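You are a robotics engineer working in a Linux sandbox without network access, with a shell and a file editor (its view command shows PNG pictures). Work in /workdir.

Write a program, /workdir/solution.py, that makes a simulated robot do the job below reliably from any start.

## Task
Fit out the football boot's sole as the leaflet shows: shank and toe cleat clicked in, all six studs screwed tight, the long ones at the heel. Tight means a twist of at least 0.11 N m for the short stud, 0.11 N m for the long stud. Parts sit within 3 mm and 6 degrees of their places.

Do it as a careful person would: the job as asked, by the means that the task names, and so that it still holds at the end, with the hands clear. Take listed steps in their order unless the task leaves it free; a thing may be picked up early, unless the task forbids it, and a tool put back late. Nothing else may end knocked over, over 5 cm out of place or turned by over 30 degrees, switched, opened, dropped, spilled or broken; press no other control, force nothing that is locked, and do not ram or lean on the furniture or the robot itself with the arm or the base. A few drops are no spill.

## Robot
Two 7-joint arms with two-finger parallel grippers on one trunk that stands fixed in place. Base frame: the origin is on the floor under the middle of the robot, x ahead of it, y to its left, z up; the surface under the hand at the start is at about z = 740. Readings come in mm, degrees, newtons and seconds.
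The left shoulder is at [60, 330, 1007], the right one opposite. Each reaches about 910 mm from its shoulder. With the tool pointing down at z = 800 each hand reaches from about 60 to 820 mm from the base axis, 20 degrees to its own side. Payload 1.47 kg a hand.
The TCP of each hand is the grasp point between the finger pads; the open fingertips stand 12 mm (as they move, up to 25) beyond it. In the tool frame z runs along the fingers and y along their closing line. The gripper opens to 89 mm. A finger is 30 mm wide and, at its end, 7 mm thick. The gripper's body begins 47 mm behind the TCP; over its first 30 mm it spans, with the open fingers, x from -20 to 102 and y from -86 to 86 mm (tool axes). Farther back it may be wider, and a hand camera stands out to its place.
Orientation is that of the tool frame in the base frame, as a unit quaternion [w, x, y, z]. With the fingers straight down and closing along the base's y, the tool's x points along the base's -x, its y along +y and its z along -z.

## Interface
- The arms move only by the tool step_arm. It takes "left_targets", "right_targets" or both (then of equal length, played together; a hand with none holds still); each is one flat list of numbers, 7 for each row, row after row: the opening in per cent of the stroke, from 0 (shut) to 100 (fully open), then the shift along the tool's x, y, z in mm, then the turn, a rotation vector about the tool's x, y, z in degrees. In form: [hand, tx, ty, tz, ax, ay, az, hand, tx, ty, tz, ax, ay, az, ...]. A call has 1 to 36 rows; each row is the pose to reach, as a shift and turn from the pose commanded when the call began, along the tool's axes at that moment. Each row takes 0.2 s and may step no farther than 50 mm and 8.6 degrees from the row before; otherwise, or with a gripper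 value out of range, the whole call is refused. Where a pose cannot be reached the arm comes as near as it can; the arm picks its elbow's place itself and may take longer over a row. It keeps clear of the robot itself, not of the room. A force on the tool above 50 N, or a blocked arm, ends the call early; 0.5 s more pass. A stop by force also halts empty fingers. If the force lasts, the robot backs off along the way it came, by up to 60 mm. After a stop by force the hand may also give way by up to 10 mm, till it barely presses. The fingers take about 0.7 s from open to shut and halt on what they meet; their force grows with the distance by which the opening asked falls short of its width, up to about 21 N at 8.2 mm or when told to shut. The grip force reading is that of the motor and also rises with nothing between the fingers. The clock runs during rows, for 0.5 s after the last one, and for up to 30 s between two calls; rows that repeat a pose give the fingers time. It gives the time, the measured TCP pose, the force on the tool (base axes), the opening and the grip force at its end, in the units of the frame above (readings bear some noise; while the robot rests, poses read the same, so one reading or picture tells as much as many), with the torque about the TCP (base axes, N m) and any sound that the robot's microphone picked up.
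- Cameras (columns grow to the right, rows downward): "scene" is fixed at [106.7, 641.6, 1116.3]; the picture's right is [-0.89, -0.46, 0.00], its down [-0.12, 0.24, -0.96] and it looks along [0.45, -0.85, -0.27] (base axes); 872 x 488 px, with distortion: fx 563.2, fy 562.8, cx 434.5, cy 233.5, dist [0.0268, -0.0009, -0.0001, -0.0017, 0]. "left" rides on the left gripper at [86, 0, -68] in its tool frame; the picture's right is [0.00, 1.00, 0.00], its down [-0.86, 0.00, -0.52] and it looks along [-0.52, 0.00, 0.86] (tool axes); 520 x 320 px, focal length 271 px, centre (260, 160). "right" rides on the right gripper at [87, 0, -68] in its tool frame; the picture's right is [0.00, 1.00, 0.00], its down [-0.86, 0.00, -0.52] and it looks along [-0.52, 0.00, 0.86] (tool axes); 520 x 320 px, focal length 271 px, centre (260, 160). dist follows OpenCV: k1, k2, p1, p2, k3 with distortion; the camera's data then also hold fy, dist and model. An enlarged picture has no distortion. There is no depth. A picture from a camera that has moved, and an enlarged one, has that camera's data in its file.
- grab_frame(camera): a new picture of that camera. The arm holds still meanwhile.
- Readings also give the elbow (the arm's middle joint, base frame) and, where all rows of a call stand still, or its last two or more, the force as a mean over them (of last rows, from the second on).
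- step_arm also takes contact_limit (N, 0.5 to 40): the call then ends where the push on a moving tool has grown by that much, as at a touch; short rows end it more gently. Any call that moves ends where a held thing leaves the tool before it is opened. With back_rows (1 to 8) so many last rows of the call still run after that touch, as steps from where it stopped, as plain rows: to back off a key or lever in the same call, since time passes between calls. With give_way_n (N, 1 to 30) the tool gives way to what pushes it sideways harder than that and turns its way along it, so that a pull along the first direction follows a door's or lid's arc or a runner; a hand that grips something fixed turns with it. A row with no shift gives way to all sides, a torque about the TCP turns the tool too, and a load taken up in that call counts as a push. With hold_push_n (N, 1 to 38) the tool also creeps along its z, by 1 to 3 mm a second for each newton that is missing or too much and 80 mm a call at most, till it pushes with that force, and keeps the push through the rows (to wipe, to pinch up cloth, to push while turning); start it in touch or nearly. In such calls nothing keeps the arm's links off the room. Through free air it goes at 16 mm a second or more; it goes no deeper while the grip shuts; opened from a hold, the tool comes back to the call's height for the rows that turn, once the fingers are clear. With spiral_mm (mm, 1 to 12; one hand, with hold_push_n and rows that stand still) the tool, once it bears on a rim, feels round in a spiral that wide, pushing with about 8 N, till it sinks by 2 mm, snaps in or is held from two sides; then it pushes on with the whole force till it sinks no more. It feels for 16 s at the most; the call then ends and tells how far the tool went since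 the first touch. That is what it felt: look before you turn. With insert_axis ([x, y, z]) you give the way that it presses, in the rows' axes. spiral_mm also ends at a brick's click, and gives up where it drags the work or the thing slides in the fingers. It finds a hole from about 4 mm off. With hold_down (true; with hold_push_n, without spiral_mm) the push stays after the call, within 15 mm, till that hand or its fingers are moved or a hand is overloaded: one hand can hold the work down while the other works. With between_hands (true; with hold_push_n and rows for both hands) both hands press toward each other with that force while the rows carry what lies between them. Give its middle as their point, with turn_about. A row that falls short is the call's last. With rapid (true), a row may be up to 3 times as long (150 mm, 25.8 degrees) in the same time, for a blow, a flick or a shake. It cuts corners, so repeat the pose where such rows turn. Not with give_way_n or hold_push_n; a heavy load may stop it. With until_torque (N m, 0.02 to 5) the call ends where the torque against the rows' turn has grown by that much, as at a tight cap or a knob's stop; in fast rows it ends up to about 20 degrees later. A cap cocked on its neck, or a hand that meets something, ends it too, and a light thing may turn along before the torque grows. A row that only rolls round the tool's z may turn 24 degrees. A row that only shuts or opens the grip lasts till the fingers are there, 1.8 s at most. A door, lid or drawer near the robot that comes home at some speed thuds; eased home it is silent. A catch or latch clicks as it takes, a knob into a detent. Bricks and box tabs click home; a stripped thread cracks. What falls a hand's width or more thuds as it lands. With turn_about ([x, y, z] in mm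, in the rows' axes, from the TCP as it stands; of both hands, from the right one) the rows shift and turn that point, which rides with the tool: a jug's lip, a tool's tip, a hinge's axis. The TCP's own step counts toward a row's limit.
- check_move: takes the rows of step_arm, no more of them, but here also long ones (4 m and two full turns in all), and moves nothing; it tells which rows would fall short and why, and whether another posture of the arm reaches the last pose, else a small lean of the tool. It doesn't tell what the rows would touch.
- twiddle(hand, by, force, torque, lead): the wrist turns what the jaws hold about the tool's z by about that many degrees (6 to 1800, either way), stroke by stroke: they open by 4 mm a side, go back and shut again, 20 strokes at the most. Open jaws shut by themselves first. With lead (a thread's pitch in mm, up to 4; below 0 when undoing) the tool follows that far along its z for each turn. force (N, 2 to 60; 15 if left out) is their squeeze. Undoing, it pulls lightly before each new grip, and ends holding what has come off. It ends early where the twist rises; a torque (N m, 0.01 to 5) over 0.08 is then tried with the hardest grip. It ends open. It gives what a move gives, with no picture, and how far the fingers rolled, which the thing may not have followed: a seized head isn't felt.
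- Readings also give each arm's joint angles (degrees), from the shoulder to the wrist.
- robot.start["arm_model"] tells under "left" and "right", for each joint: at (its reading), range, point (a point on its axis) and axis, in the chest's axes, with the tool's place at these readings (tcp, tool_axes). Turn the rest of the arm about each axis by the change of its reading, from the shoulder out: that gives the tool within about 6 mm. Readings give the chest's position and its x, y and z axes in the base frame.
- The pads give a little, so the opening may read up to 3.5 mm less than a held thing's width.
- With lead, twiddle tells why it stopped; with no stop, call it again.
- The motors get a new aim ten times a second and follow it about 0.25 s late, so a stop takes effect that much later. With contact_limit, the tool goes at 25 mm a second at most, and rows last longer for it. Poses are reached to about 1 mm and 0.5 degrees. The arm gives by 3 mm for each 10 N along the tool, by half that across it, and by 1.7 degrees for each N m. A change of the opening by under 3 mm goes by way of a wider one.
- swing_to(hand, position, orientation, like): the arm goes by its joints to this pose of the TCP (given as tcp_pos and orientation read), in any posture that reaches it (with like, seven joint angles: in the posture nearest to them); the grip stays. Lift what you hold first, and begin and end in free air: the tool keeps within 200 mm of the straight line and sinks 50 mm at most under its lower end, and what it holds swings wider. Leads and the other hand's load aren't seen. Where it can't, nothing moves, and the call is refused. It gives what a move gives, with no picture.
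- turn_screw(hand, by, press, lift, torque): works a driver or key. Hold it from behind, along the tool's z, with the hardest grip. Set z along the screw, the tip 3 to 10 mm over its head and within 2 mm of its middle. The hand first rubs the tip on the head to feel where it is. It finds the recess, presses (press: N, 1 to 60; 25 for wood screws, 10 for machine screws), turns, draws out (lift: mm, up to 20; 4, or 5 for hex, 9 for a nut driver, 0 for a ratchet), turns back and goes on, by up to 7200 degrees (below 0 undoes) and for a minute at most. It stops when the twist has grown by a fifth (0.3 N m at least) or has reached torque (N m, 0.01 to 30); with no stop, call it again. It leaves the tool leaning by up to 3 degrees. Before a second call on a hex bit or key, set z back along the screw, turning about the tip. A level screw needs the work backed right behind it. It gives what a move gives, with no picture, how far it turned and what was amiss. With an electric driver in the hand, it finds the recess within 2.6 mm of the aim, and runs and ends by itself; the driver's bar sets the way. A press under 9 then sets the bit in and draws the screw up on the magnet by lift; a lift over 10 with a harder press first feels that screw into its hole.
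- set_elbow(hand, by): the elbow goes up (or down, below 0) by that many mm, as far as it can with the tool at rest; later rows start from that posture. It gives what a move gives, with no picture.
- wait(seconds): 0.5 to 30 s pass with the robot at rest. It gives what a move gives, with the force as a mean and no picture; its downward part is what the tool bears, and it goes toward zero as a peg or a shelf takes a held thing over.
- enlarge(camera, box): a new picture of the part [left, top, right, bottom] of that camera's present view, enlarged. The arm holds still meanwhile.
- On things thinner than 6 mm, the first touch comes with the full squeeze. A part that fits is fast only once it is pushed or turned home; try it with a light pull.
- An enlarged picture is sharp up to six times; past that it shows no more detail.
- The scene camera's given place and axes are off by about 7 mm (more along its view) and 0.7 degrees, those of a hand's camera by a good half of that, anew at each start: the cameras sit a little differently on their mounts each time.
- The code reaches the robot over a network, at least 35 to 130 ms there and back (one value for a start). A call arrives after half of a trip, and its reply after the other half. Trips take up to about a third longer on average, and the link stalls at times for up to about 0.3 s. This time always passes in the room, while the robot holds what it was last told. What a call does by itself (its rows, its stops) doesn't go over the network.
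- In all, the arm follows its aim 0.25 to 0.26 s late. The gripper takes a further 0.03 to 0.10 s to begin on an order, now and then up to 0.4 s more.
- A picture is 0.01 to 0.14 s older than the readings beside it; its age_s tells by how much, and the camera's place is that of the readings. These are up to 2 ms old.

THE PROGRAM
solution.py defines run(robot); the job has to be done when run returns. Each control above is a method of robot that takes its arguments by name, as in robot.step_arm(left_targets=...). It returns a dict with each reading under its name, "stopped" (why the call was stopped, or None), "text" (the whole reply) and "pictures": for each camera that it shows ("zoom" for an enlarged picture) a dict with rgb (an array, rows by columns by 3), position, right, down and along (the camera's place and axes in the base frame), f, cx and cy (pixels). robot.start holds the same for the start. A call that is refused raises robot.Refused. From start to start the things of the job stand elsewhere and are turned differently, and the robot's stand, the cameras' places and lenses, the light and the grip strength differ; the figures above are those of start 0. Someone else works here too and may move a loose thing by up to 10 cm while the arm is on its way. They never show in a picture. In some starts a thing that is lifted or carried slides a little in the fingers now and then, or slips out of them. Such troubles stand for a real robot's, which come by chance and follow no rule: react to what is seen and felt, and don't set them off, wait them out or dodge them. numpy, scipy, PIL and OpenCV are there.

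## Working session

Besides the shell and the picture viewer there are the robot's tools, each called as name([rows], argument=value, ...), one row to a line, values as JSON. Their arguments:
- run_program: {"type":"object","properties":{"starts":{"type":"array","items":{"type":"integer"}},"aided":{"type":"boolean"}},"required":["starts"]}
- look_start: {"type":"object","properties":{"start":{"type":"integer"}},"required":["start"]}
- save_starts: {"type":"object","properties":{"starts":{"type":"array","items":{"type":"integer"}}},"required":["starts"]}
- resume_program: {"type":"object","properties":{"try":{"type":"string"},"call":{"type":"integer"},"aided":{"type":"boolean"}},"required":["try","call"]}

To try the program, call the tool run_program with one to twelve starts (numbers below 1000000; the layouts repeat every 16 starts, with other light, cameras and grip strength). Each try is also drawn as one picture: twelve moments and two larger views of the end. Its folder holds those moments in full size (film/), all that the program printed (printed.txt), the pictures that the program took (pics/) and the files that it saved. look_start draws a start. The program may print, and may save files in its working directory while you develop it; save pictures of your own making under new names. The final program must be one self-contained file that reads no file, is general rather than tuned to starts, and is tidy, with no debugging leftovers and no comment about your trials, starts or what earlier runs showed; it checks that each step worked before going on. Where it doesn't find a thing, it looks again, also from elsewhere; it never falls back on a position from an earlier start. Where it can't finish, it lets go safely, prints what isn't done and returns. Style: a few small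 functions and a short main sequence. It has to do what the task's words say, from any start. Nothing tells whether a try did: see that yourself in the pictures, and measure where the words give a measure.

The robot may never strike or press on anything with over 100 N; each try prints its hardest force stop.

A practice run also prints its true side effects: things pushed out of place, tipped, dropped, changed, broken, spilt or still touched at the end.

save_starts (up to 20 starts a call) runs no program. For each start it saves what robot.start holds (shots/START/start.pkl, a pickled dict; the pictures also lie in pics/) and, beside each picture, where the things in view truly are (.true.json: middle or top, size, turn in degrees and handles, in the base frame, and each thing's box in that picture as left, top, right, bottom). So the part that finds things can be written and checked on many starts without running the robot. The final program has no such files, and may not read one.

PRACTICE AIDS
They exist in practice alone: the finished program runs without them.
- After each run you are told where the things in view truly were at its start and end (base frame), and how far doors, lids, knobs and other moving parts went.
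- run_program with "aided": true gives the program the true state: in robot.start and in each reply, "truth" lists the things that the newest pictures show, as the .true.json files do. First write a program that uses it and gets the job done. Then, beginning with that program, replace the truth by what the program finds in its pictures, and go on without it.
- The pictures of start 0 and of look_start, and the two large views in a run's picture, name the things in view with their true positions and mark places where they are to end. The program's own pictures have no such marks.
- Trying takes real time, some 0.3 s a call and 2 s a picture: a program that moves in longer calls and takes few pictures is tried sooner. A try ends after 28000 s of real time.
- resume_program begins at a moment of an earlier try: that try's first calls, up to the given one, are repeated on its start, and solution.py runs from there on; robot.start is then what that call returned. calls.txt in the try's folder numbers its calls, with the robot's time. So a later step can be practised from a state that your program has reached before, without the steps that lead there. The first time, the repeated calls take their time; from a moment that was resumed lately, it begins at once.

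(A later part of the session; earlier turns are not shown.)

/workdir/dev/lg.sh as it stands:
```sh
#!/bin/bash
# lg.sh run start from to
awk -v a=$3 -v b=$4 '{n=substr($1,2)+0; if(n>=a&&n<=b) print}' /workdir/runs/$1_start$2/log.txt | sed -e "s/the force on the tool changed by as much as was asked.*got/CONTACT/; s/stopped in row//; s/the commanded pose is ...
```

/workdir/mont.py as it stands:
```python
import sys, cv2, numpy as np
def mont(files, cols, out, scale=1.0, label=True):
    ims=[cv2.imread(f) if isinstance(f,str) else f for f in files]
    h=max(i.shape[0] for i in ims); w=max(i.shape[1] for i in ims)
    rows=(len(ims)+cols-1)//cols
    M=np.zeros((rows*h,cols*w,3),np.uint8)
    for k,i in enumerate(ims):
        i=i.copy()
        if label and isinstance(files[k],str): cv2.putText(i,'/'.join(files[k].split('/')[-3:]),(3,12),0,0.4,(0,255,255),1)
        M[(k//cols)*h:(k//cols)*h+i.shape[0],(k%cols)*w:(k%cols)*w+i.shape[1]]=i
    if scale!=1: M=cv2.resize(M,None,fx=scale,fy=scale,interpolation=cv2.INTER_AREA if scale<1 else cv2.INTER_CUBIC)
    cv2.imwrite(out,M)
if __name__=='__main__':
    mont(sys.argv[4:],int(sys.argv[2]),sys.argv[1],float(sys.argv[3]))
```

run_program(starts=[13,14,15,8,7,3,11,5,4,17,18,28], aided=true)

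```text
start 13: the program ran to its end; ended at 1898 s after 561 calls; force stops 1, the hardest at 50 N; side effects: none; picture: runs/016_start13/film.png
truly, at the start (base frame, mm): forefoot rail middle [399.0, -41.0, 744.0], turned -103.0 degrees; forefoot rail middle [333.0, 176.0, 744.0], turned -58.0 degrees; heel bridge middle [419.0, 135.0, 744.0], turned -95.0 degrees; arch shank middle [709.0, 123.0, 746.0], turned 159.0 degrees; toe cleat middle [562.0, 185.0, 747.0], turned -106.0 degrees; short stud middle [354.0, -159.0, 750.0], turned 25.0 degrees; short stud middle [392.0, -286.0, 748.0], turned 175.0 degrees; short stud middle [589.0, -168.0, 750.0], turned 41.0 degrees; short stud middle [547.0, -198.0, 750.0], turned -172.0 degrees; long stud middle [339.0, -306.0, 752.0], turned 101.0 degrees; long stud middle [470.0, -382.0, 749.0], turned -20.0 degrees
truly, at the end (base frame, mm): forefoot rail middle [469.0, -71.0, 877.0], turned 90.0 degrees; forefoot rail middle [518.0, -71.0, 877.0], turned -90.0 degrees; heel bridge middle [495.0, 36.0, 877.0], turned 0.0 degrees; arch shank middle [495.0, -8.0, 880.0], turned 89.0 degrees; toe cleat middle [491.0, -127.0, 880.0], turned -90.0 degrees; short stud middle [469.0, -95.0, 885.0], turned -134.0 degrees; short stud middle [518.0, -47.0, 885.0], turned 133.0 degrees; short stud middle [518.0, -95.0, 885.0], turned 42.0 degrees; short stud middle [469.0, -47.0, 885.0], turned 44.0 degrees; long stud middle [474.0, 36.0, 887.0], turned 47.0 degrees; long stud middle [515.0, 36.0, 887.0], turned -167.0 degrees
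Trying again: the right arm was stopped: stopped in row 4 (right hand): the held thing left the tool; the commanded pose is now the measured one.

start 14: the program ran to its end; ended at 1662 s after 528 calls; force stops 0; side effects: none; picture: runs/016_start14/film.png
truly, at the start (base frame, mm): forefoot rail middle [657.0, -140.0, 744.0], turned 97.0 degrees; forefoot rail middle [361.0, 36.0, 744.0], turned 17.0 degrees; heel bridge middle [588.0, 107.0, 744.0], turned -121.0 degrees; arch shank middle [656.0, 45.0, 746.0], turned 75.0 degrees; toe cleat middle [666.0, -18.0, 747.0], turned -111.0 degrees; short stud middle [461.0, -277.0, 750.0], turned -55.0 degrees; short stud middle [512.0, -416.0, 750.0], turned -111.0 degrees; short stud middle [683.0, -219.0, 750.0], turned -96.0 degrees; short stud middle [645.0, -232.0, 750.0], turned -89.0 degrees; long stud middle [344.0, -242.0, 752.0], turned 9.0 degrees; long stud middle [670.0, -399.0, 752.0], turned -40.0 degrees
truly, at the end (base frame, mm): forefoot rail middle [568.0, -121.0, 877.0], turned 90.0 degrees; forefoot rail middle [518.0, -121.0, 877.0], turned 90.0 degrees; heel bridge middle [545.0, -14.0, 877.0], turned 180.0 degrees; arch shank middle [545.0, -58.0, 879.0], turned 90.0 degrees; toe cleat middle [541.0, -177.0, 880.0], turned -90.0 degrees; short stud middle [519.0, -97.0, 885.0], turned -136.0 degrees; short stud middle [568.0, -97.0, 885.0], turned 104.0 degrees; short stud middle [519.0, -145.0, 885.0], turned 165.0 degrees; long stud middle [566.0, -14.0, 887.0], turned -75.0 degrees; long stud middle [525.0, -14.0, 887.0], turned -135.0 degrees; new roughing drum middle [415.0, 630.0, 758.0], turned -90.0 degrees; red scrap tray middle [575.0, 590.0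, 760.0], turned -90.0 degrees; spindle guard middle [558.0, 830.0, 847.0], turned -90.0 degrees; brass brush middle [545.0, 830.0, 844.0], turned -90.0 degrees; worn roughing drum middle [545.0, 830.0, 800.0], turned -90.0 degrees
Trying again: the heel bridge did not come up.

start 15: the program ran to its end; ended at 1990 s after 596 calls; force stops 0; side effects: none; picture: runs/016_start15/film.png
truly, at the start (base frame, mm): forefoot rail middle [364.0, 242.0, 744.0], turned 170.0 degrees; forefoot rail middle [306.0, 41.0, 744.0], turned -25.0 degrees; heel bridge middle [535.0, 178.0, 744.0], turned -62.0 degrees; arch shank middle [581.0, 322.0, 746.0], turned 115.0 degrees; toe cleat middle [600.0, 3.0, 747.0], turned -20.0 degrees; short stud middle [355.0, -238.0, 750.0], turned -149.0 degrees; short stud middle [309.0, -257.0, 750.0], turned -128.0 degrees; short stud middle [440.0, -182.0, 748.0], turned -7.0 degrees; short stud middle [543.0, -138.0, 750.0], turned 109.0 degrees; long stud middle [243.0, -287.0, 752.0], turned -83.0 degrees; long stud middle [439.0, -321.0, 762.0], turned -5.0 degrees; leaflet middle [741.0, -38.0, 873.0], turned -87.0 degrees
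truly, at the end (base frame, mm): forefoot rail middle [418.0, -71.0, 877.0], turned 90.0 degrees; forefoot rail middle [467.0, -70.0, 877.0], turned -90.0 degrees; heel bridge middle [446.0, 36.0, 877.0], turned 0.0 degrees; arch shank middle [445.0, -8.0, 879.0], turned 90.0 degrees; toe cleat middle [441.0, -127.0, 880.0], turned -90.0 degrees; short stud middle [419.0, -47.0, 885.0], turned 103.0 degrees; short stud middle [468.0, -95.0, 885.0], turned 167.0 degrees; short stud middle [468.0, -47.0, 885.0], turned -78.0 degrees; short stud middle [419.0, -95.0, 885.0], turned -14.0 degrees; long stud middle [424.0, 36.0, 887.0], turned -133.0 degrees; long stud middle [465.0, 36.0, 887.0], turned -136.0 degrees; red scrap tray middle [475.0, 640.0, 760.0], turned -90.0 degrees; new roughing drum middle [315.0, 680.0, 758.0], turned -90.0 degrees; spindle guard middle [458.0, 880.0, 847.0], turned -90.0 degrees; brass brush middle [445.0, 880.0, 844.0], turned -90.0 degrees; worn roughing drum middle [445.0, 880.0, 800.0], turned -90.0 degrees
Trying again: the shank did not come up.
Trying again: the short stud is not where it was expected.
Trying again: the short stud did not come up.

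start 8: the program ran to its end; ended at 2142 s after 683 calls; force stops 0; side effects: none; picture: runs/016_start8/film.png
truly, at the start (base frame, mm): forefoot rail middle [557.0, 97.0, 744.0], turned 155.0 degrees; forefoot rail middle [343.0, 40.0, 744.0], turned -129.0 degrees; heel bridge middle [431.0, 303.0, 744.0], turned -70.0 degrees; arch shank middle [552.0, 396.0, 746.0], turned 6.0 degrees; toe cleat middle [536.0, 308.0, 747.0], turned 7.0 degrees; short stud middle [361.0, -115.0, 750.0], turned -141.0 degrees; short stud middle [253.0, -187.0, 750.0], turned 50.0 degrees; short stud middle [537.0, 43.0, 750.0], turned -12.0 degrees; short stud middle [582.0, -111.0, 750.0], turned -74.0 degrees; long stud middle [255.0, -118.0, 752.0], turned -48.0 degrees; long stud middle [597.0, -221.0, 752.0], turned -162.0 degrees; leaflet middle [730.0, 21.0, 873.0], turned -90.0 degrees
truly, at the end (base frame, mm): forefoot rail middle [468.0, 29.0, 877.0], turned 90.0 degrees; forefoot rail middle [418.0, 29.0, 877.0], turned -90.0 degrees; heel bridge middle [444.0, 136.0, 877.0], turned 0.0 degrees; arch shank middle [445.0, 92.0, 879.0], turned -90.0 degrees; toe cleat middle [441.0, -27.0, 880.0], turned 90.0 degrees; short stud middle [436.0, -5.0, 882.0], turned 49.0 degrees; short stud middle [265.0, 26.0, 750.0], turned 118.0 degrees; short stud middle [246.0, 41.0, 749.0], turned 25.0 degrees; short stud middle [421.0, 6.0, 890.0], turned 166.0 degrees; long stud middle [255.0, -118.0, 752.0], turned -48.0 degrees; long stud middle [597.0, -221.0, 752.0], turned -162.0 degrees; red scrap tray middle [475.0, 740.0, 760.0], turned -90.0 degrees
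Trying again: the short stud did not come up.
Trying again: the short stud does not sit in its place.
Trying again: the short stud does not sit in its place.
Trying again: the short stud does not sit in its place.
Trying again: the short stud does not sit in its place.
Trying again: the short stud does not sit in its place.
Trying again: the fingers met something over the short stud.
Trying again: the fingers cannot get at the short stud.
Trying again: the fingers met something over the short stud.
Trying again: the fingers cannot get at the short stud.
Trying again: the short stud is not where it was expected.
Trying again: the short stud has moved too far in the fingers.
Trying again: the short stud is not where it was expected.
Trying again: the fingers met something over the short stud.
Stopped, as the short stud could not be fitted. Not done: short stud, short stud, short stud, short stud, long stud, long stud.

start 7: the program ran to its end; ended at 1796 s after 543 calls; force stops 0; side effects: none; picture: runs/016_start7/film.png
truly, at the start (base frame, mm): forefoot rail middle [535.0, 281.0, 744.0], turned 109.0 degrees; forefoot rail middle [523.0, 134.0, 744.0], turned 133.0 degrees; heel bridge middle [761.0, 231.0, 744.0], turned -64.0 degrees; arch shank middle [686.0, 327.0, 746.0], turned -122.0 degrees; toe cleat middle [786.0, 122.0, 747.0], turned 103.0 degrees; short stud middle [493.0, -59.0, 750.0], turned -178.0 degrees; short stud middle [529.0, -315.0, 750.0], turned 162.0 degrees; short stud middle [639.0, -179.0, 760.0], turned -56.0 degrees; short stud middle [639.0, -225.0, 760.0], turned -39.0 degrees; long stud middle [480.0, -236.0, 752.0], turned -95.0 degrees; long stud middle [639.0, -271.0, 762.0], turned -5.0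 degrees
truly, at the end (base frame, mm): forefoot rail middle [619.0, -20.0, 877.0], turned 90.0 degrees; forefoot rail middle [667.0, -21.0, 877.0], turned 90.0 degrees; heel bridge middle [645.0, 86.0, 877.0], turned 0.0 degrees; arch shank middle [645.0, 42.0, 879.0], turned 90.0 degrees; short stud middle [668.0, -45.0, 885.0], turned 42.0 degrees; short stud middle [667.0, 3.0, 885.0], turned -76.0 degrees; short stud middle [618.0, 3.0, 885.0], turned -135.0 degrees; long stud middle [624.0, 86.0, 887.0], turned 164.0 degrees; long stud middle [665.0, 86.0, 887.0], turned -78.0 degrees; red scrap tray middle [675.0, 690.0, 760.0], turned -90.0 degrees
Trying again: the toe cleat did not go in.

start 3: the program ran to its end; ended at 1478 s after 475 calls; force stops 0; side effects: none; picture: runs/016_start3/film.png
truly, at the start (base frame, mm): forefoot rail middle [487.0, 172.0, 744.0], turned -175.0 degrees; forefoot rail middle [566.0, 270.0, 744.0], turned 68.0 degrees; heel bridge middle [380.0, 201.0, 744.0], turned -104.0 degrees; arch shank middle [580.0, 179.0, 746.0], turned 77.0 degrees; toe cleat middle [603.0, 69.0, 747.0], turned 180.0 degrees; short stud middle [407.0, -133.0, 748.0], turned -31.0 degrees; short stud middle [410.0, -269.0, 750.0], turned 161.0 degrees; short stud middle [464.0, -130.0, 748.0], turned -2.0 degrees; short stud middle [566.0, -155.0, 750.0], turned 7.0 degrees; long stud middle [441.0, -225.0, 762.0], turned -22.0 degrees; long stud middle [646.0, -206.0, 752.0], turned -135.0 degrees
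truly, at the end (base frame, mm): forefoot rail middle [469.0, -21.0, 877.0], turned 90.0 degrees; forefoot rail middle [518.0, -21.0, 877.0], turned -91.0 degrees; heel bridge middle [495.0, 86.0, 877.0], turned 0.0 degrees; arch shank middle [495.0, 42.0, 879.0], turned -90.0 degrees; toe cleat middle [491.0, -77.0, 880.0], turned -90.0 degrees; short stud middle [332.0, -18.0, 748.0], turned 61.0 degrees; short stud middle [313.0, 79.0, 748.0], turned -120.0 degrees; short stud middle [464.0, -130.0, 748.0], turned -2.0 degrees; short stud middle [468.0, -45.0, 885.0], turned -76.0 degrees; long stud middle [441.0, -225.0, 762.0], turned -22.0 degrees; long stud middle [646.0, -206.0, 752.0], turned -135.0 degrees
Trying again: the short stud is not where it was expected.
Trying again: the short stud is not where it was expected.
Trying again: the short stud is not where it was expected.
Trying again: the short stud is not where it was expected.
Trying again: the short stud is not where it was expected.
Trying again: the short stud is not where it was expected.
Trying again: the short stud is not where it was expected.
Trying again: the short stud is not where it was expected.
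Trying again: the short stud is not where it was expected.
Trying again: the short stud is not where it was expected.
Trying again: the short stud is not where it was expected.
Trying again: the short stud is not where it was expected.
Trying again: the short stud is not where it was expected.
Trying again: the short stud is not where it was expected.
Stopped, as the short stud could not be fitted. Not done: short stud, short stud, short stud, long stud, long stud.

start 11: the program ran to its end; ended at 434 s after 250 calls; force stops 0; side effects: none; picture: runs/016_start11/film.png
truly, at the start (base frame, mm): forefoot rail middle [472.0, 196.0, 744.0], turned -39.0 degrees; forefoot rail middle [716.0, 9.0, 744.0], turned 178.0 degrees; heel bridge middle [549.0, 265.0, 744.0], turned -85.0 degrees; arch shank middle [661.0, 194.0, 746.0], turned 109.0 degrees; toe cleat middle [696.0, 131.0, 747.0], turned -146.0 degrees; short stud middle [449.0, -60.0, 750.0], turned -39.0 degrees; short stud middle [541.0, -271.0, 760.0], turned -73.0 degrees; short stud middle [657.0, -128.0, 750.0], turned -92.0 degrees; short stud middle [703.0, -123.0, 750.0], turned 53.0 degrees; long stud middle [541.0, -225.0, 762.0], turned -22.0 degrees; long stud middle [706.0, -270.0, 752.0], turned 55.0 degrees
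truly, at the end (base frame, mm): forefoot rail middle [618.0, -21.0, 877.0], turned -90.0 degrees; forefoot rail middle [716.0, 9.0, 744.0], turned 178.0 degrees; heel bridge middle [549.0, 265.0, 744.0], turned -85.0 degrees; arch shank middle [595.0, 42.0, 879.0], turned 90.0 degrees; toe cleat middle [591.0, -77.0, 880.0], turned -90.0 degrees; short stud middle [449.0, -60.0, 750.0], turned -39.0 degrees; short stud middle [541.0, -271.0, 760.0], turned -73.0 degrees; short stud middle [657.0, -128.0, 750.0], turned -92.0 degrees; short stud middle [703.0, -123.0, 750.0], turned 53.0 degrees; long stud middle [541.0, -225.0, 762.0], turned -22.0 degrees; long stud middle [706.0, -270.0, 752.0], turned 55.0 degrees; red scrap tray middle [625.0, 690.0, 760.0], turned -90.0 degrees
Trying again: the fingers cannot get at the forefoot rail.
Trying again: the fingers cannot get at the forefoot rail.
Trying again: the fingers cannot get at the forefoot rail.
Trying again: the fingers cannot get at the forefoot rail.
Trying again: the fingers cannot get at the forefoot rail.
Trying again: the fingers cannot get at the forefoot rail.
Trying again: the fingers cannot get at the forefoot rail.
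Trying again: the fingers cannot get at the forefoot rail.
Trying again: the fingers cannot get at the forefoot rail.
Trying again: the fingers cannot get at the forefoot rail.
Trying again: the fingers cannot get at the forefoot rail.
Trying again: the fingers cannot get at the forefoot rail.
Trying again: the fingers cannot get at the forefoot rail.
Trying again: the fingers cannot get at the forefoot rail.
Trying again: the fingers cannot get at the forefoot rail.
Trying again: the fingers cannot get at the forefoot rail.
Stopped, as the forefoot rail could not be fitted. Not done: forefoot rail, heel bridge, short stud, short stud, short stud, short stud, long stud, long stud.

start 5: the program ran to its end; ended at 1806 s after 538 calls; force stops 0; side effects: none; picture: runs/016_start5/film.png
truly, at the start (base frame, mm): forefoot rail middle [342.0, 10.0, 744.0], turned 76.0 degrees; forefoot rail middle [625.0, 193.0, 744.0], turned 74.0 degrees; heel bridge middle [574.0, 321.0, 744.0], turned -55.0 degrees; arch shank middle [678.0, 301.0, 746.0], turned 118.0 degrees; toe cleat middle [730.0, 255.0, 747.0], turned -141.0 degrees; short stud middle [455.0, 4.0, 750.0], turned 133.0 degrees; short stud middle [415.0, -189.0, 750.0], turned 54.0 degrees; short stud middle [539.0, -129.0, 760.0], turned -56.0 degrees; short stud middle [539.0, -175.0, 760.0], turned -39.0 degrees; long stud middle [377.0, -139.0, 752.0], turned -168.0 degrees; long stud middle [458.0, -250.0, 750.0], turned -81.0 degrees; new roughing drum middle [415.0, 780.0, 758.0], turned -90.0 degrees; red scrap tray middle [575.0, 740.0, 760.0], turned -90.0 degrees
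truly, at the end (base frame, mm): forefoot rail middle [568.0, 29.0, 877.0], turned 90.0 degrees; forefoot rail middle [519.0, 29.0, 877.0], turned -90.0 degrees; heel bridge middle [545.0, 136.0, 877.0], turned 0.0 degrees; arch shank middle [545.0, 92.0, 879.0], turned 90.0 degrees; toe cleat middle [541.0, -27.0, 880.0], turned -90.0 degrees; short stud middle [518.0, 53.0, 885.0], turned 164.0 degrees; short stud middle [567.0, 53.0, 885.0], turned -16.0 degrees; short stud middle [567.0, 5.0, 885.0], turned -141.0 degrees; short stud middle [518.0, 5.0, 885.0], turned -134.0 degrees; long stud middle [524.0, 136.0, 887.0], turned 136.0 degrees; long stud middle [565.0, 136.0, 887.0], turned -34.0 degrees; red scrap tray middle [575.0, 740.0, 760.0], turned -90.0 degrees
Trying again: the short stud is not where it was expected.

start 4: the program ran to its end; ended at 1907 s after 561 calls; force stops 0; side effects: none; picture: runs/016_start4/film.png
truly, at the start (base frame, mm): forefoot rail middle [337.0, -49.0, 744.0], turned 136.0 degrees; forefoot rail middle [343.0, 124.0, 744.0], turned 64.0 degrees; heel bridge middle [545.0, 152.0, 744.0], turned -98.0 degrees; arch shank middle [612.0, 301.0, 746.0], turned -162.0 degrees; toe cleat middle [548.0, 90.0, 747.0], turned -124.0 degrees; short stud middle [338.0, -119.0, 750.0], turned 107.0 degrees; short stud middle [392.0, -393.0, 750.0], turned -8.0 degrees; short stud middle [491.0, -216.0, 748.0], turned 102.0 degrees; short stud middle [548.0, -286.0, 750.0], turned -157.0 degrees; long stud middle [402.0, -329.0, 749.0], turned 43.0 degrees; long stud middle [489.0, -371.0, 762.0], turned -5.0 degrees
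truly, at the end (base frame, mm): forefoot rail middle [518.0, -120.0, 877.0], turned -90.0 degrees; forefoot rail middle [469.0, -121.0, 877.0], turned 90.0 degrees; heel bridge middle [495.0, -13.0, 877.0], turned 0.0 degrees; arch shank middle [495.0, -58.0, 879.0], turned 90.0 degrees; toe cleat middle [491.0, -177.0, 880.0], turned -90.0 degrees; short stud middle [518.0, -145.0, 885.0], turned -15.0 degrees; short stud middle [469.0, -145.0, 885.0], turned -75.0 degrees; short stud middle [518.0, -97.0, 885.0], turned -164.0 degrees; short stud middle [469.0, -97.0, 885.0], turned 104.0 degrees; long stud middle [516.0, -14.0, 887.0], turned -17.0 degrees; long stud middle [475.0, -14.0, 887.0], turned -74.0 degrees

start 17: the program ran to its end; ended at 1672 s after 512 calls; force stops 0; side effects: none; picture: runs/016_start17/film.png
truly, at the start (base frame, mm): forefoot rail middle [326.0, 132.0, 744.0], turned -169.0 degrees; forefoot rail middle [290.0, 255.0, 744.0], turned -179.0 degrees; heel bridge middle [396.0, 296.0, 744.0], turned -124.0 degrees; arch shank middle [587.0, 207.0, 746.0], turned -2.0 degrees; toe cleat middle [565.0, 137.0, 747.0], turned -133.0 degrees; short stud middle [287.0, -102.0, 750.0], turned 133.0 degrees; short stud middle [324.0, -242.0, 750.0], turned -141.0 degrees; short stud middle [538.0, -112.0, 750.0], turned -160.0 degrees; short stud middle [439.0, -175.0, 760.0], turned -39.0 degrees; long stud middle [242.0, -115.0, 752.0], turned 154.0 degrees; long stud middle [565.0, -201.0, 752.0], turned 112.0 degrees; leaflet middle [771.0, 45.0, 873.0], turned -87.0 degrees
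truly, at the end (base frame, mm): forefoot rail middle [418.0, 29.0, 877.0], turned -90.0 degrees; forefoot rail middle [467.0, 29.0, 877.0], turned -90.0 degrees; heel bridge middle [445.0, 136.0, 877.0], turned 180.0 degrees; arch shank middle [445.0, 92.0, 879.0], turned -90.0 degrees; toe cleat middle [441.0, -27.0, 880.0], turned -90.0 degrees; short stud middle [467.0, 5.0, 885.0], turned -13.0 degrees; short stud middle [418.0, 53.0, 885.0], turned 163.0 degrees; short stud middle [418.0, 5.0, 885.0], turned 105.0 degrees; short stud middle [467.0, 53.0, 885.0], turned -134.0 degrees; long stud middle [424.0, 136.0, 887.0], turned 108.0 degrees; long stud middle [465.0, 136.0, 887.0], turned 76.0 degrees; red scrap tray middle [475.0, 740.0, 760.0], turned -90.0 degrees; new roughing drum middle [315.0, 780.0, 758.0], turned -90.0 degrees
Trying again: the shank did not come up.

start 18: the program ran to its end; ended at 1570 s after 478 calls; force stops 0; side effects: none; picture: runs/016_start18/film.png
truly, at the start (base frame, mm): forefoot rail middle [430.0, 65.0, 744.0], turned -1.0 degrees; forefoot rail middle [462.0, 142.0, 744.0], turned -176.0 degrees; heel bridge middle [527.0, 146.0, 744.0], turned -83.0 degrees; arch shank middle [661.0, 163.0, 746.0], turned 90.0 degrees; toe cleat middle [622.0, 196.0, 747.0], turned 88.0 degrees; short stud middle [541.0, -229.0, 760.0], turned -90.0 degrees; short stud middle [398.0, -298.0, 750.0], turned -163.0 degrees; short stud middle [654.0, -200.0, 750.0], turned 116.0 degrees; short stud middle [589.0, -275.0, 760.0], turned -39.0 degrees; long stud middle [466.0, -255.0, 752.0], turned -87.0 degrees; long stud middle [743.0, -218.0, 752.0], turned 142.0 degrees
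truly, at the end (base frame, mm): forefoot rail middle [617.0, -70.0, 877.0], turned 90.0 degrees; forefoot rail middle [568.0, -71.0, 877.0], turned 90.0 degrees; heel bridge middle [595.0, 36.0, 877.0], turned -180.0 degrees; arch shank middle [595.0, -8.0, 879.0], turned 90.0 degrees; toe cleat middle [591.0, -127.0, 880.0], turned 90.0 degrees; short stud middle [618.0, -47.0, 885.0], turned 165.0 degrees; short stud middle [569.0, -95.0, 885.0], turned 106.0 degrees; short stud middle [618.0, -95.0, 885.0], turned -15.0 degrees; short stud middle [569.0, -47.0, 885.0], turned -135.0 degrees; long stud middle [574.0, 36.0, 887.0], turned 163.0 degrees; long stud middle [615.0, 36.0, 887.0], turned 45.0 degrees; new roughing drum middle [465.0, 680.0, 758.0], turned -90.0 degrees; red scrap tray middle [625.0, 640.0, 760.0], turned -90.0 degrees; brass brush middle [595.0, 880.0, 844.0], turned -90.0 degrees; spindle guard middle [608.0, 880.0, 847.0], turned -90.0 degrees; worn roughing drum middle [595.0, 880.0, 800.0], turned -90.0 degrees

start 28: the program ran to its end; ended at 1819 s after 539 calls; force stops 0; side effects: none; picture: runs/016_start28/film.png
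truly, at the start (base frame, mm): forefoot rail middle [347.0, 145.0, 744.0], turned -144.0 degrees; forefoot rail middle [585.0, 212.0, 744.0], turned -150.0 degrees; heel bridge middle [413.0, 229.0, 744.0], turned -113.0 degrees; arch shank middle [610.0, 307.0, 746.0], turned -166.0 degrees; toe cleat middle [666.0, 278.0, 747.0], turned 39.0 degrees; short stud middle [353.0, -10.0, 750.0], turned -120.0 degrees; short stud middle [411.0, -252.0, 750.0], turned -105.0 degrees; short stud middle [415.0, -46.0, 750.0], turned -8.0 degrees; short stud middle [489.0, -175.0, 760.0], turned -39.0 degrees; long stud middle [350.0, -169.0, 752.0], turned 76.0 degrees; long stud middle [529.0, -228.0, 749.0], turned -62.0 degrees
truly, at the end (base frame, mm): forefoot rail middle [468.0, 29.0, 877.0], turned 90.0 degrees; forefoot rail middle [518.0, 29.0, 877.0], turned 90.0 degrees; heel bridge middle [495.0, 136.0, 877.0], turned -180.0 degrees; arch shank middle [495.0, 92.0, 879.0], turned 90.0 degrees; toe cleat middle [491.0, -27.0, 880.0], turned 90.0 degrees; short stud middle [468.0, 5.0, 885.0], turned 104.0 degrees; short stud middle [517.0, 5.0, 885.0], turned -166.0 degrees; short stud middle [517.0, 53.0, 885.0], turned 46.0 degrees; short stud middle [468.0, 53.0, 885.0], turned -137.0 degrees; long stud middle [474.0, 136.0, 887.0], turned 14.0 degrees; long stud middle [515.0, 136.0, 887.0], turned -82.0 degrees; red scrap tray middle [525.0, 740.0, 760.0], turned -90.0 degrees
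Trying again: the shank did not go in.
```

```bash
cd /workdir; python3 dev/sm.py 016 | cut -c1-200
```

```text
== 3: done 6/11, [473 1474s] do
    215 spiral [-0.2  0.8 -0.6] 407s]     left step_arm {'hold_push_n': 10, 'spiral_mm': 4} [495.6, 86
    244 spiral [ 0.6 -3.1 -1. ]  it sank and bears again, or is held from two sides; the commanded pos
    272 approach FAILED: the short stud is not where it was expected
    277 on sole short stud False score 0.33 off [6.3 2.6 0. ] yaw 13.8 | true [468.0, -45.0, 885.0] y-76 t0
    334 approach FAILED: the short stud is not where it was expected
    341 on sole short stud False score 0.32 off [6.4 2.7 0. ] yaw 17.9 | true [468.0, -45.0, 885.0] y-76 t0
    347 approach FAILED: the short stud is not where it was expected
    352 on sole short stud False score 0.28 off [5.5 0.9 0. ] yaw 5.0 | true [468.0, -45.0, 885.0] y-76 t0
    358 approach FAILED: the short stud is not where it was expected
    363 on sole short stud False score 0.34 off [5.2 0.9 0. ] yaw 3.4 | true [468.0, -45.0, 885.0] y-76 t0
    369 approach FAILED: the short stud is not where it was expected
    374 on sole short stud False score 0.32 off [6.1 2.3 0. ] yaw 15.1 | true [468.0, -45.0, 885.0] y-76 t0
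    380 approach FAILED: the short stud is not where it was expected
    385 on sole short stud False score 0.31 off [6.5 3.1 0. ] yaw 15.2 | true [468.0, -45.0, 885.0] y-76 t0
    ... 30
== 4: done 11/11, [559 1902s] DO
== 5: done 11/11, [536 1801s] DO
    142 spiral [-1.1  0.5 -5.7]  it sank and bears again, or is held from two sides; the commanded pos
    200 approach FAILED: the short stud is not where it was expected
    205 on sole short stud False score 0.41 off [ 4.6 -4.8  0. ] yaw 2.0 | true [455.0, 4.0, 750.0] y133 t0
    407 spiral [-1.1  2.5 -0.8] 1204s]     left step_arm {'hold_push_n': 10, 'spiral_mm': 4} [551.8, 6
    458 spiral [-0.2  0.1 -2.2] 1422s]     right step_arm {'hold_push_n': 10, 'spiral_mm': 4} [524.4, 
== 7: done 11/11, [541 1791s] DO
    121 put_in FAILED: the toe cleat did not go in
    145 spiral [-2.5  1.2 -2.7]  it sank and bears again, or is held from two sides; the commanded pos
== 8: done 5/11, [681 2137s] do
    199 pick_up FAILED: the short stud did not come up
    204 on sole short stud False score 0.41 off [ 4.7 -5.2  0. ] yaw 0.1 | true [537.0, 43.0, 750.0] y-12 t0
    225  short stud score 0.32 slide [-1.1 0. 1.3] pitch -19.6 gap 16.9 used False expected [419. 5.4 910.9] y30 t0 | true [419, 6, 911.0] y90 t180
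    231 spiral [ 0.8 -3.  -0.3] 438s]     right step_arm {'hold_push_n': 10, 'spiral_mm': 4} [419.5, 2
    234 on sole short stud False score 0.54 off [ 0.2 -2.   0. ] yaw 32.8 | true [419.0, 3.0, 890.0] y92 t178
    291 spiral [-1.6 -3.  -1.1] 792s]     left step_arm {'hold_push_n': 10, 'spiral_mm': 4} [417.4, 2.
    296 on sole short stud False score 0.50 off [-1.7 -1.6  0. ] yaw 26.9 | true [417.0, 3.0, 890.0] y86 t177
    300 on sole short stud False score 0.47 off [-3.  -0.1  0. ] yaw 26.6 | true [417.0, 3.0, 890.0] y86 t177
    327 spiral [-2.2  0.8  0.5] 878s]     left step_arm {'hold_push_n': 10, 'spiral_mm': 4} [417.6, 7.
    330 on sole short stud False score 0.57 off [-2.2 -0.9  0. ] yaw 52.4 | true [417.0, 4.0, 890.0] y112 t180
    334 on sole short stud False score 0.49 off [-3.6  0.6  0. ] yaw 52.2 | true [417.0, 4.0, 890.0] y112 t180
    362 spiral [ 4.9  2.6 -0.2] 970s]     left step_arm {'hold_push_n': 10, 'spiral_mm': 4} [428.3, 3.
    365 on sole short stud False score 0.19 off [ 4.  -0.3  0. ] yaw 38.2 | true [418.0, 11.0, 891.0] y148 t147
    369 on sole short stud False score 0.25 off [ 3.3 -2.8  0. ] yaw -0.4 | true [418.0, 11.0, 891.0] y148 t147
    ... 34
== 11: done 3/11, [248 429s] do_
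    139 plan FAILED: the fingers cannot get at the forefoot rail
    143 on sole forefoot rail False score 0.19 off [-2.6  0.3  0. ] yaw -0.9 | true [618.0, -21.0, 877.0] y-90 t0
    146 plan FAILED: the fingers cannot get at the forefoot rail
    150 on sole forefoot rail False score 0.18 off [-3.2  0.2  0. ] yaw -0.9 | true [618.0, -21.0, 877.0] y-90 t0
    153 plan FAILED: the fingers cannot get at the forefoot rail
    157 on sole forefoot rail False score 0.18 off [-2.8  0.   0. ] yaw -1.1 | true [618.0, -21.0, 877.0] y-90 t0
    160 plan FAILED: the fingers cannot get at the forefoot rail
    164 on sole forefoot rail False score 0.19 off [-2.9 -0.3  0. ] yaw -1.4 | true [618.0, -21.0, 877.0] y-90 t0
    167 plan FAILED: the fingers cannot get at the forefoot rail
    171 on sole forefoot rail False score 0.18 off [-3.2 -0.3  0. ] yaw -1.2 | true [618.0, -21.0, 877.0] y-90 t0
    174 plan FAILED: the fingers cannot get at the forefoot rail
    178 on sole forefoot rail False score 0.18 off [-2.9  0.8  0. ] yaw -0.8 | true [618.0, -21.0, 877.0] y-90 t0
    181 plan FAILED: the fingers cannot get at the forefoot rail
    185 on sole forefoot rail False score 0.18 off [-2.6  0.   0. ] yaw -1.3 | true [618.0, -21.0, 877.0] y-90 t0
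    ... 32
== 13: done 11/11, [559 1893s] DO
    116 spiral [-2.6  1.3 -2.7]  it sank and bears again, or is held from two sides; the commanded pos
    219 spiral [-1.6  0.3 -0.5] 449s]     left step_arm {'hold_push_n': 10, 'spiral_mm': 4} [494.0, 36
    342 spiral [-0.6 -0.6 -2.2] 915s]     right step_arm {'hold_push_n': 10, 'spiral_mm': 4} [477.3, -
    412 stopped in row 4 (right hand): the force on the tool passed its limit at 50 N (the readings are from after the stop); the commanded pose is now the me
    414 heard: pop', "stopped in row 12 (right h
    415 spiral [-0.8 -3.7 -0.8] 1231s]     right step_arm {'hold_push_n': 10, 'spiral_mm': 4} [507.7, 
    502 stopped in row 4 (right hand): the held thing left the tool; the commanded pose is now the measured one']
    502 put_down FAILED: the right arm was stopped: stopped in row 4 (right hand): the held thing left the tool; the commanded pose is now
    506 on sole long stud False score 0.38 off [ 5.6 -5.1  0. ] yaw 15.3 | true [474.0, 36.0, 887.0] y47 t0
== 14: done 11/11, [526 1657s] DO
    184 pick_up FAILED: the heel bridge did not come up
    189 on sole heel bridge False score 0.19 off [2.2 0.9 0. ] yaw -0.3 | true [506.0, 139.0, 744.0] y-129 t0
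    405 spiral [-0.4 -0.4 -2.4] 1100s]     right step_arm {'hold_push_n': 10, 'spiral_mm': 4} [567.6, 
== 15: done 11/11, [594 1986s] DO
    80 pick_up FAILED: the shank did not come up
    85 on sole shank False score 0.41 off [3.4 3.1 0. ] yaw -0.1 | true [560.0, 397.0, 746.0] y110 t0
    361 approach FAILED: the short stud is not where it was expected
    366 on sole short stud False score 0.37 off [4.3 4.5 0. ] yaw 50.9 | true [468.0, -95.0, 885.0] y167 t0
    407 pick_up FAILED: the short stud did not come up
    414 on sole short stud False score 0.37 off [4.1 4.2 0. ] yaw 52.4 | true [468.0, -95.0, 885.0] y167 t0
    457  short stud score 0.34 slide [-2. 0. 1.] pitch -5.7 gap 20.2 used False expected [469.3 -48.4 909.1] y-30 t0 | true [469, -48, 910.0] y27 t4
    463 spiral [-1.5 -2.8 -0.4] 1393s]     right step_arm {'hold_push_n': 10, 'spiral_mm': 4} [473.4, 
== 17: done 11/11, [510 1666s] DO
    77 pick_up FAILED: the shank did not come up
    82 on sole shank False score 0.45 off [ 3.4 -3.2  0. ] yaw -0.4 | true [616.0, 159.0, 746.0] y31 t0
    157 spiral [ 0.6  0.1 -0.1] 284s]     right step_arm {'hold_push_n': 10, 'spiral_mm': 4} [467.3, 3
    237 spiral [ 0.1  0.3 -1.2] 438s]     right step_arm {'hold_push_n': 10, 'spiral_mm': 4} [419.5, 5
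    483 spiral [ 0.   0.  -1.4] 1505s]     right step_arm {'hold_push_n': 10, 'spiral_mm': 4} [465.5, 
== 18: done 11/11, [476 1565s] DO
== 28: done 11/11, [537 1814s] DO
    93 put_in FAILED: the shank did not go in
    214 spiral [-1.1  0.6 -0.6] 399s]     left step_arm {'hold_push_n': 10, 'spiral_mm': 4} [494.3, 13
    435 spiral [-0.5 -0.4 -1.8] 1338s]     right step_arm {'hold_push_n': 10, 'spiral_mm': 4} [474.0, 
```

```bash
cd /workdir; echo --13; dev/lg.sh 016 13 385 420 240; echo --7; dev/lg.sh 016 7 105 150 240; echo --28; dev/lg.sh 016 28 78 122 240
```

```text
--13
[387 1168s] right {'contact_limit': 3} [304.7, -87.7, 771.7] F [0.5, 0.9, 1] gap 19.5 [" 15 (right hand): CONTACT"]
[387 1168s] lowered, off [-0.3 -1.5 -0.1]
[390 1172s] identify [313.1 -90.9 749. ] -> short stud 0.57 [312.7 -92.2 749.2] y60 t39 | true [313, -93, 749] y-173 t38 2s
[390 1172s] plan short stud at [312.7 -92.2 749.2] y60 t39 right cost 4.9 tilt 0->39 roll -72->-2 side 8 depth 3.0 w 19.4/33 to [517.6 -46.8 889.5] y120 t0 2s
[394 1181s] identify [312.7 -92.2 749.2] -> short stud 0.63 [313. -93. 749.2] y60 t39 | true [313, -93, 749] y-173 t38 2s
[394 1181s] plan short stud at [313. -93. 749.2] y60 t39 right cost 4.4 tilt 0->39 roll -72->-2 side 8 depth 3.0 w 19.4/33 to [517.6 -46.8 889.5] y120 t0 2s
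[403 1197s] picked gap 19.7 of 19.4
[407 1203s] in hand short stud score 0.67 slide [-1.6 -0. 1.7] pitch 2.4 gap 19.7 used False expected [516.2 -47.8 911.1] y120 t0 | true [515, -47, 911] y-121 t3
[412 1210s] right {} [506.3, -45.3, 919.3] F [-5, 2.4, 0] gap 19.9 [' 4 (right hand): the force on the tool passed its limit at 50 N (the readings are from after the stop); ']
[414 1214s] right {'contact_limit': 6} [508.5, -47.3, 910.7] F [-0.9, -0.6, 0.9] gap 19.9 ['heard: pop', " 12 (right hand): CONTACT"]
[414 1214s] lowered, off [-2.9 3.1 -0.7]
[415 1231s] right {spiral} [507.7, -50.9, 909.7] F [0.4, -1.6, 7.2] gap 17.5 [' [-0.8, -3.7, -0.8]']
[420 1237s] on sole short stud True score 0.70 off [-0.3 -0.1 0. ] yaw 25.1 | true [517, -47, 889] y-94 t0
--7
[109 222s] picked gap 12.0 of 11.7
[113 227s] in hand toe cleat score 0.61 slide [ 0.3 0. -0.2] pitch -1.0 gap 12.0 used False expected [640.1 -76.9 906.2] y-0 t0 | true [641, -77, 904] y90 t0
[118 235s] left {'contact_limit': 6} [646.1, -76.7, 905.3] F [-0.9, 0.9, 1.3] gap 12.0 [" 16 (left hand): CONTACT"]
[118 235s] lowered, off [-0.1 0.5 1. ]
[119 242s] left {spiral} [644.4, -76.1, 905.3] F [0.1, -1, 1] gap 12.0 [' [-1.7, 0.6, 0.5]', ' 3 (left hand): SANK; ']
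[121 246s] put_in FAILED: the toe cleat did not go in
[125 253s] on sole toe cleat True score 0.72 off [-1.5 0.3 0. ] yaw 0.8 | true [641, -76, 881] y91 t0
[125 253s] plan toe cleat at [641.3 -77.2 882.5] y1 t0 right cost 1.2 tilt 0->0 roll -23->-23 side -0 depth 3.0 w 11.7/26 to [641.3 -77.2 882.5] y0 t0 0s
[127 255s] identify [641.3 -77.2 882.5] -> toe cleat 0.77 [639.7 -77. 882.6] y1 t1 | true [641, -76, 881] y91 t0 3s
[127 255s] plan toe cleat at [639.7 -77. 882.6] y1 t1 right cost 0.9 tilt 1->0 roll -23->-23 side -0 depth 3.0 w 11.7/26 to [641.3 -77.2 882.5] y0 t0 0s
[136 271s] picked gap 11.9 of 11.7
[139 273s] in hand toe cleat score 0.64 slide [-1.5 -0. 1.2] pitch -0.3 gap 11.9 used False expected [640.7 -76.8 904. ] y0 t0 | true [642, -77, 903] y90 t1
[144 281s] right {'contact_limit': 6} [642.5, -77.9, 906.7] F [-0.1, -0.3, 1.6] gap 11.9 [" 17 (right hand): CONTACT"]
[144 281s] lowered, off [ 1. -0.7 1.6]
[145 285s] right {spiral} [640.1, -76.9, 903.6] F [1.2, 0.5, -0.9] gap 11.9 [' [-2.5, 1.2, -2.7]', 'heard: snap', ' 3 (right hand): SANK; ']
[148 288s] on sole toe cleat True score 0.77 off [-0.9 0.2 0. ] yaw 0.0 | true [641, -77, 880] y90 t0
[148 288s] DONE toe cleat real 533
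[148 288s] plan forefoot rail at [521.9 133.8 745. ] y133 t0 right cost 7.5 tilt 0->0 roll 88->63 side 0 depth 2.0 w 20.8/35 to [667.5 -20.8 878. ] y90 t0 1s
--28
[81 164s] picked gap 16.1 of 15.5
[85 170s] in hand shank score 0.68 slide [ 0.5 0. -0.8] pitch 1.1 gap 16.1 used False expected [494.3 93. 901.1] y-90 t0 | true [495, 92, 899] y90 t0
[90 178s] left {'contact_limit': 6} [494.1, 92.7, 902.9] F [0.5, 1.2, -0.6] gap 16.1 [" 16 (left hand): CONTACT"]
[90 178s] lowered, off [-0.8 -0.2 2.5]
[91 188s] left {spiral} [495.6, 93.7, 901.5] F [-0.6, -0.9, 1.1] gap 16.1 [' [1.1, 1.3, -1]', ' 3 (left hand): SANK; ']
[93 191s] put_in FAILED: the shank did not go in
[97 200s] on sole shank True score 0.77 off [-0.5 0.6 0. ] yaw -0.2 | true [495, 92, 880] y90 t0
[97 200s] plan shank at [494.9 92.2 881.4] y90 t0 left cost 1.4 tilt 0->0 roll -62->-61 side -0 depth 3.0 w 15.5/30 to [494.9 92.2 881.4] y90 t0 0s
[99 202s] identify [494.9 92.2 881.4] -> shank 0.81 [495.3 90.9 885.5] y90 t2 | true [495, 92, 880] y90 t0 3s
[99 202s] plan shank at [495.3 90.9 885.5] y90 t2 left cost 1.2 tilt 2->0 roll -62->-61 side -0 depth 3.0 w 15.5/30 to [494.9 92.2 881.4] y90 t0 0s
[108 219s] picked gap 16.1 of 15.5
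[111 221s] in hand shank score 0.66 slide [-2.1 0. 2.6] pitch -2.3 gap 16.1 used False expected [496.4 94. 901.8] y90 t0 | true [496, 96, 897] y90 t3
[116 229s] left {'contact_limit': 6} [494.7, 90.8, 906.6] F [3.1, 0, -0.3] gap 16.1 ['heard: snap', " 14 (left hand): CONTACT"]
[116 229s] lowered, off [-0.2 -1.6 3. ]
[119 233s] on sole shank True score 0.82 off [0. 0.4 0. ] yaw -0.2 | true [495, 92, 879] y90 t0
[119 233s] DONE shank real 427
[119 233s] plan toe cleat at [665.1 278.1 748.9] y129 t0 left cost 1.5 tilt 0->0 roll -46->40 side 0 depth 3.0 w 11.7/26 to [490.9 -27.1 881.9] y180 t0 0s
[122 237s] identify [665.1 278.1 748.9] -> toe cleat 0.79 [664.8 278.4 748.9] y129 t0 | true [666, 278, 747] y39 t0 1s
[122 237s] plan toe cleat at [664.8 278.4 748.9] y129 t0 left cost 1.0 tilt 0->0 roll -46->40 side -0 depth 3.0 w 11.7/26 to [490.9 -27.1 881.9] y180 t0 0s
```

```bash
cd /workdir; sed -n '404,416p' runs/016_start13/calls.txt; awk '$1>=395 && $1<=425' runs/016_start13/joints.txt; cd runs/016_start13; python3 /workdir/mont.py /tmp/m.png 2 1 v407.png v420.png; cd ..;  grep -h "lowered" 016_start*/log.txt | python3 -c "
import sys,re,numpy as np
A=np.array([[float(x) for x in re.findall(r'-?\d+\.?\d*',l.split('off')[1])] for l in sys.stdin]); print(len(A), A.std(0), np.percentile(np.hypot(A[:,0],A[:,1]),[50,75,90,97]))"; grep -h "lowered" 013_start*/log.txt | python3 -c "
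import sys,re,numpy as np
A=np.array([[float(x) for x in re.findall(r'-?\d+\.?\d*',l.split('off')[1])] for l in sys.stdin]); print(len(A), A.std(0), np.percentile(np.hypot(A[:,0],A[:,1]),[50,75,90,97]))"
```

```text
404 1198.7 s step_arm
405 1202.0 s step_arm
406 1203.0 s step_arm
407 1203.1 s enlarge
408 1204.9 s step_arm
409 1206.1 s step_arm
410 1207.1 s step_arm
411 1208.1 s step_arm
412 1209.8 s step_arm
413 1210.9 s step_arm
414 1213.8 s step_arm
415 1231.0 s step_arm
416 1233.0 s step_arm
395 right [319.1 -96.7 831.2] tilt 0 [ 24. -10.  18. 152.   5.  37.  68.] [  53. -315. 1306.]
406 right [510.2 -51.5 933. ] tilt 39 [ 26.  -2.   4. 144.  -7.  -1.   8.] [  97. -308. 1303.]
421 right [517.3 -46.5 970.8] tilt 0 [ 50.  14. -20. 100.   5.  67.   3.] [ 148. -252. 1279.]
136 [0.68514262 0.61571081 1.98815861] [0.53851648 0.82462113 1.26224802 2.10166369]
102 [1.17075942 0.7919627 ] [0.5        0.79992557 1.2971496  5.18462845]
```

View /tmp/m.png

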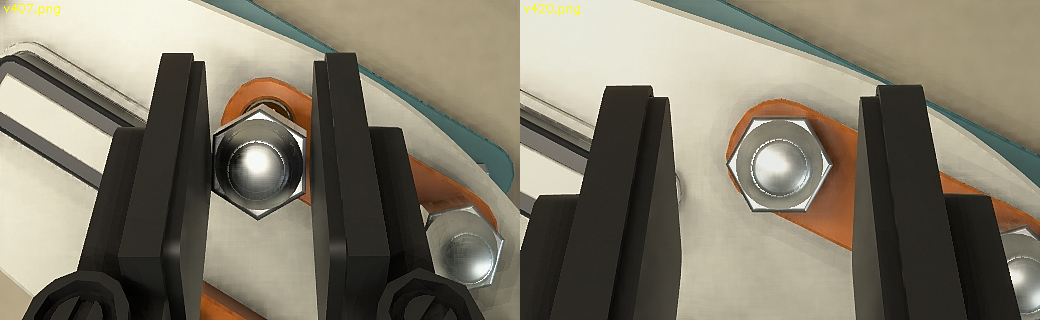

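```bash
cd /workdir; echo --3; dev/lg.sh 016 3 266 360 215 | grep -v "hunt\|on sole" | head -34; echo --8; dev/lg.sh 016 8 186 225 215 | grep -v "hunt\|on sole"; echo --11; dev/lg.sh 016 11 139 146 215; grep "identify.*rail" runs/016_start11/log.txt | head -3 | cut -c1-200
```

```text
--3
[268 614s] right twiddle {'by': 540} [468.9, -45, 911] F [-0.4, 0.2, 0.4] gap 26.4 ['fingers rolled: 281.0', 'strokes: 4', 'stopped: TORQUE']
[269 616s] DONE short stud real 840
[269 616s] plan short stud at [ 409.4 -269.4 749.9] y41 t0 right cost 4.6 tilt 0->0 roll -30->28 side -11 depth 3.0 w 16.8/24 to [517.4 -45.1 889.5] y120 t0 1s
[272 621s] identify ['short stud'] [ 409.4 -269.4 749.9] -> none best 0.09 | true [406, -205, 749] y175 t89 2s
[272 621s] approach FAILED: the short stud is not where it was expected
[280 634s] identify [ 410.4 -210.8 748.4] -> short stud 0.52 [ 405.4 -204.6 748.8] y175 t90 | true [406, -205, 748] y175 t90 2s
[280 634s] plan short stud at [ 407.1 -133.5 748.8] y148 t90 right cost 1.3 tilt 0->0 roll -61->11 side 0 depth 3.0 w 18.9/33 to [332.9 -21. 748.8] y-120 t90 47s
[283 667s] identify [ 407.1 -133.5 748.8] -> short stud 0.53 [ 407. -133.2 748.8] y149 t90 | true [407, -133, 748] y-31 t90 2s
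[283 667s] plan short stud at [ 407. -133.2 748.8] y149 t90 right cost 0.8 tilt 0->0 roll -61->11 side -0 depth 3.0 w 18.9/33 to [332.9 -21. 748.8] y-120 t90 63s
[292 710s] picked gap 19.7 of 18.9
[302 726s] right {'contact_limit': 3} [332, -16.9, 771.5] F [-0.2, 0.9, 0.5] gap 19.7 [" 16 (right hand): CONTACT"]
[302 726s] lowered, off [-1.9 2.6 0.1]
[305 729s] identify [332.9 -21. 748.8] -> short stud 0.50 [332. -18.7 748.8] y-119 t90 | true [332, -18, 748] y61 t90 2s
[305 729s] plan short stud at [ 405.4 -204.6 748.8] y175 t90 right cost 2.0 tilt 0->0 roll -26->-5 side -4 depth 3.0 w 18.9/33 to [ 332.9 -141. 748.8] y-150 t90 116s
[309 764s] identify [ 405.4 -204.6 748.8] -> short stud 0.53 [ 405.9 -205.3 748.8] y175 t90 | true [406, -205, 748] y175 t90 2s
[309 764s] plan short stud at [ 405.9 -205.3 748.8] y175 t90 right cost 2.2 tilt 0->0 roll -26->2 side -8 depth 3.0 w 18.9/33 to [312.9 79. 748.8] y-120 t90 108s
[318 806s] picked gap 19.7 of 18.9
[326 820s] right {'contact_limit': 3} [309.4, 73.4, 771.7] F [-1.2, 0.2, 1.1] gap 19.7 [" 16 (right hand): CONTACT"]
[326 820s] lowered, off [-0.2 0.4 0. ]
[329 823s] identify [312.9 79. 748.8] -> short stud 0.48 [313.3 79.2 748.8] y-120 t90 | true [313, 79, 748] y-120 t90 2s
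[329 823s] plan short stud at [ 463.1 -130.6 748.8] y177 t90 right cost 9.1 tilt 30->30 roll -104->-10 side -11 depth 4.5 w 20.8/35 to [ 332.9 -201. 748.8] y-90 t90 133s
[334 862s] identify ['short stud'] [ 463.1 -130.6 748.8] -> none best 0.34 | true [464, -130, 748] y-2 t90 3s
[334 862s] approach FAILED: the short stud is not where it was expected
[344 877s] identify [ 466.8 -135.5 748.4] -> short stud 0.58 [ 463.7 -129.6 748.8] y178 t90 | true [464, -130, 748] y-2 t90 1s
[344 877s] plan short stud at [ 463.7 -129.6 748.8] y178 t90 right cost 8.3 tilt 30->30 roll -103->-10 side -11 depth 3.0 w 20.8/28 to [ 332.9 -201. 748.8] y-90 t90 132s
[347 913s] identify ['short stud'] [ 463.7 -129.6 748.8] -> none best 0.38 | true [464, -130, 748] y-2 t90 3s
[347 913s] approach FAILED: the short stud is not where it was expected
[355 928s] identify [ 464.2 -134.3 748.4] -> short stud 0.59 [ 464. -130. 748.8] y178 t90 | true [464, -130, 748] y-2 t90 2s
[355 928s] plan short stud at [ 464. -130. 748.8] y178 t90 right cost 8.6 tilt 30->30 roll -103->-10 side -11 depth 3.0 w 20.8/28 to [ 332.9 -201. 748.8] y-90 t90 120s
[358 964s] identify ['short stud'] [ 464. -130. 748.8] -> none best 0.38 | true [464, -130, 748] y-2 t90 3s
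[358 964s] approach FAILED: the short stud is not where it was expected
--8
[186 316s] DONE heel bridge real 521
[186 316s] plan short stud at [ 581.2 -111.9 749.9] y46 t0 right cost 1.3 tilt 0->0 roll 23->-13 side 0 depth 3.0 w 16.8/31 to [418.5 5.3 889.5] y30 t0 8s
[191 333s] identify [ 581.2 -111.9 749.9] -> short stud 0.66 [ 582.1 -110.8 749.9] y47 t0 | true [582, -111, 750] y-74 t0 1s
[191 333s] plan short stud at [ 582.1 -110.8 749.9] y47 t0 right cost 0.8 tilt 0->0 roll 24->-13 side -0 depth 3.0 w 16.8/31 to [418.5 5.3 889.5] y30 t0 7s
[199 352s] pick_up FAILED: the short stud did not come up
[207 363s] identify [569. -60.2 748.4] -> short stud 0.45 [566. -60.9 749.9] y33 t0 | true [567, -61, 750] y91 t180 1s
[207 363s] plan short stud at [566. -60.9 749.9] y33 t0 right cost 1.2 tilt 0->0 roll 5->-13 side -0 depth 3.0 w 16.8/31 to [418.5 5.3 889.5] y30 t0 10s
[212 385s] identify [566. -60.9 749.9] -> short stud 0.58 [567.2 -61.8 749.9] y31 t0 | true [567, -61, 750] y91 t180 1s
[212 385s] plan short stud at [567.2 -61.8 749.9] y31 t0 right cost 0.7 tilt 0->0 roll 3->-13 side 0 depth 3.0 w 16.8/31 to [418.5 5.3 889.5] y30 t0 10s
[221 409s] picked gap 16.9 of 16.8
[225 413s] in hand short stud score 0.32 slide [-1.1 0. 1.3] pitch -19.6 gap 16.9 used False expected [419. 5.4 910.9] y30 t0 | true [419, 6, 911] y90 t180
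--11
[139 227s] on sole forefoot rail True score 0.76 off [ 0.3 -0.6 0. ] yaw 0.5 | true [618, -21, 877] y-90 t0
[139 227s] DONE forefoot rail real 377
[139 227s] plan FAILED: the fingers cannot get at the forefoot rail
[143 236s] on sole forefoot rail False score 0.19 off [-2.6 0.3 0. ] yaw -0.9 | true [618, -21, 877] y-90 t0
[146 238s] identify [743.4 9. 748.7] -> forefoot rail 0.82 [715.1 8.5 745.2] y178 t0 | true [716, 9, 744] y178 t0 2s
[146 238s] hunt True
[146 238s] plan FAILED: the fingers cannot get at the forefoot rail
[33 58s]   identify  [494.1 172.3 748.7] -> forefoot rail 0.81 [471.1 195.2 745.2] y141 t0 | true [472.0, 196.0, 744.0] y-39 t0 1s
[34 58s]   identify  [744.8   8.6 748.7] -> forefoot rail 0.81 [715.8   8.1 745.2] y-2 t0 | true [716.0, 9.0, 744.0] y178 t0 2s
[118 198s]   identify  [471.1 195.2 745.2] -> forefoot rail 0.83 [471.8 196.5 745.2] y141 t0 | true [472.0, 196.0, 744.0] y-39 t0 1s
```

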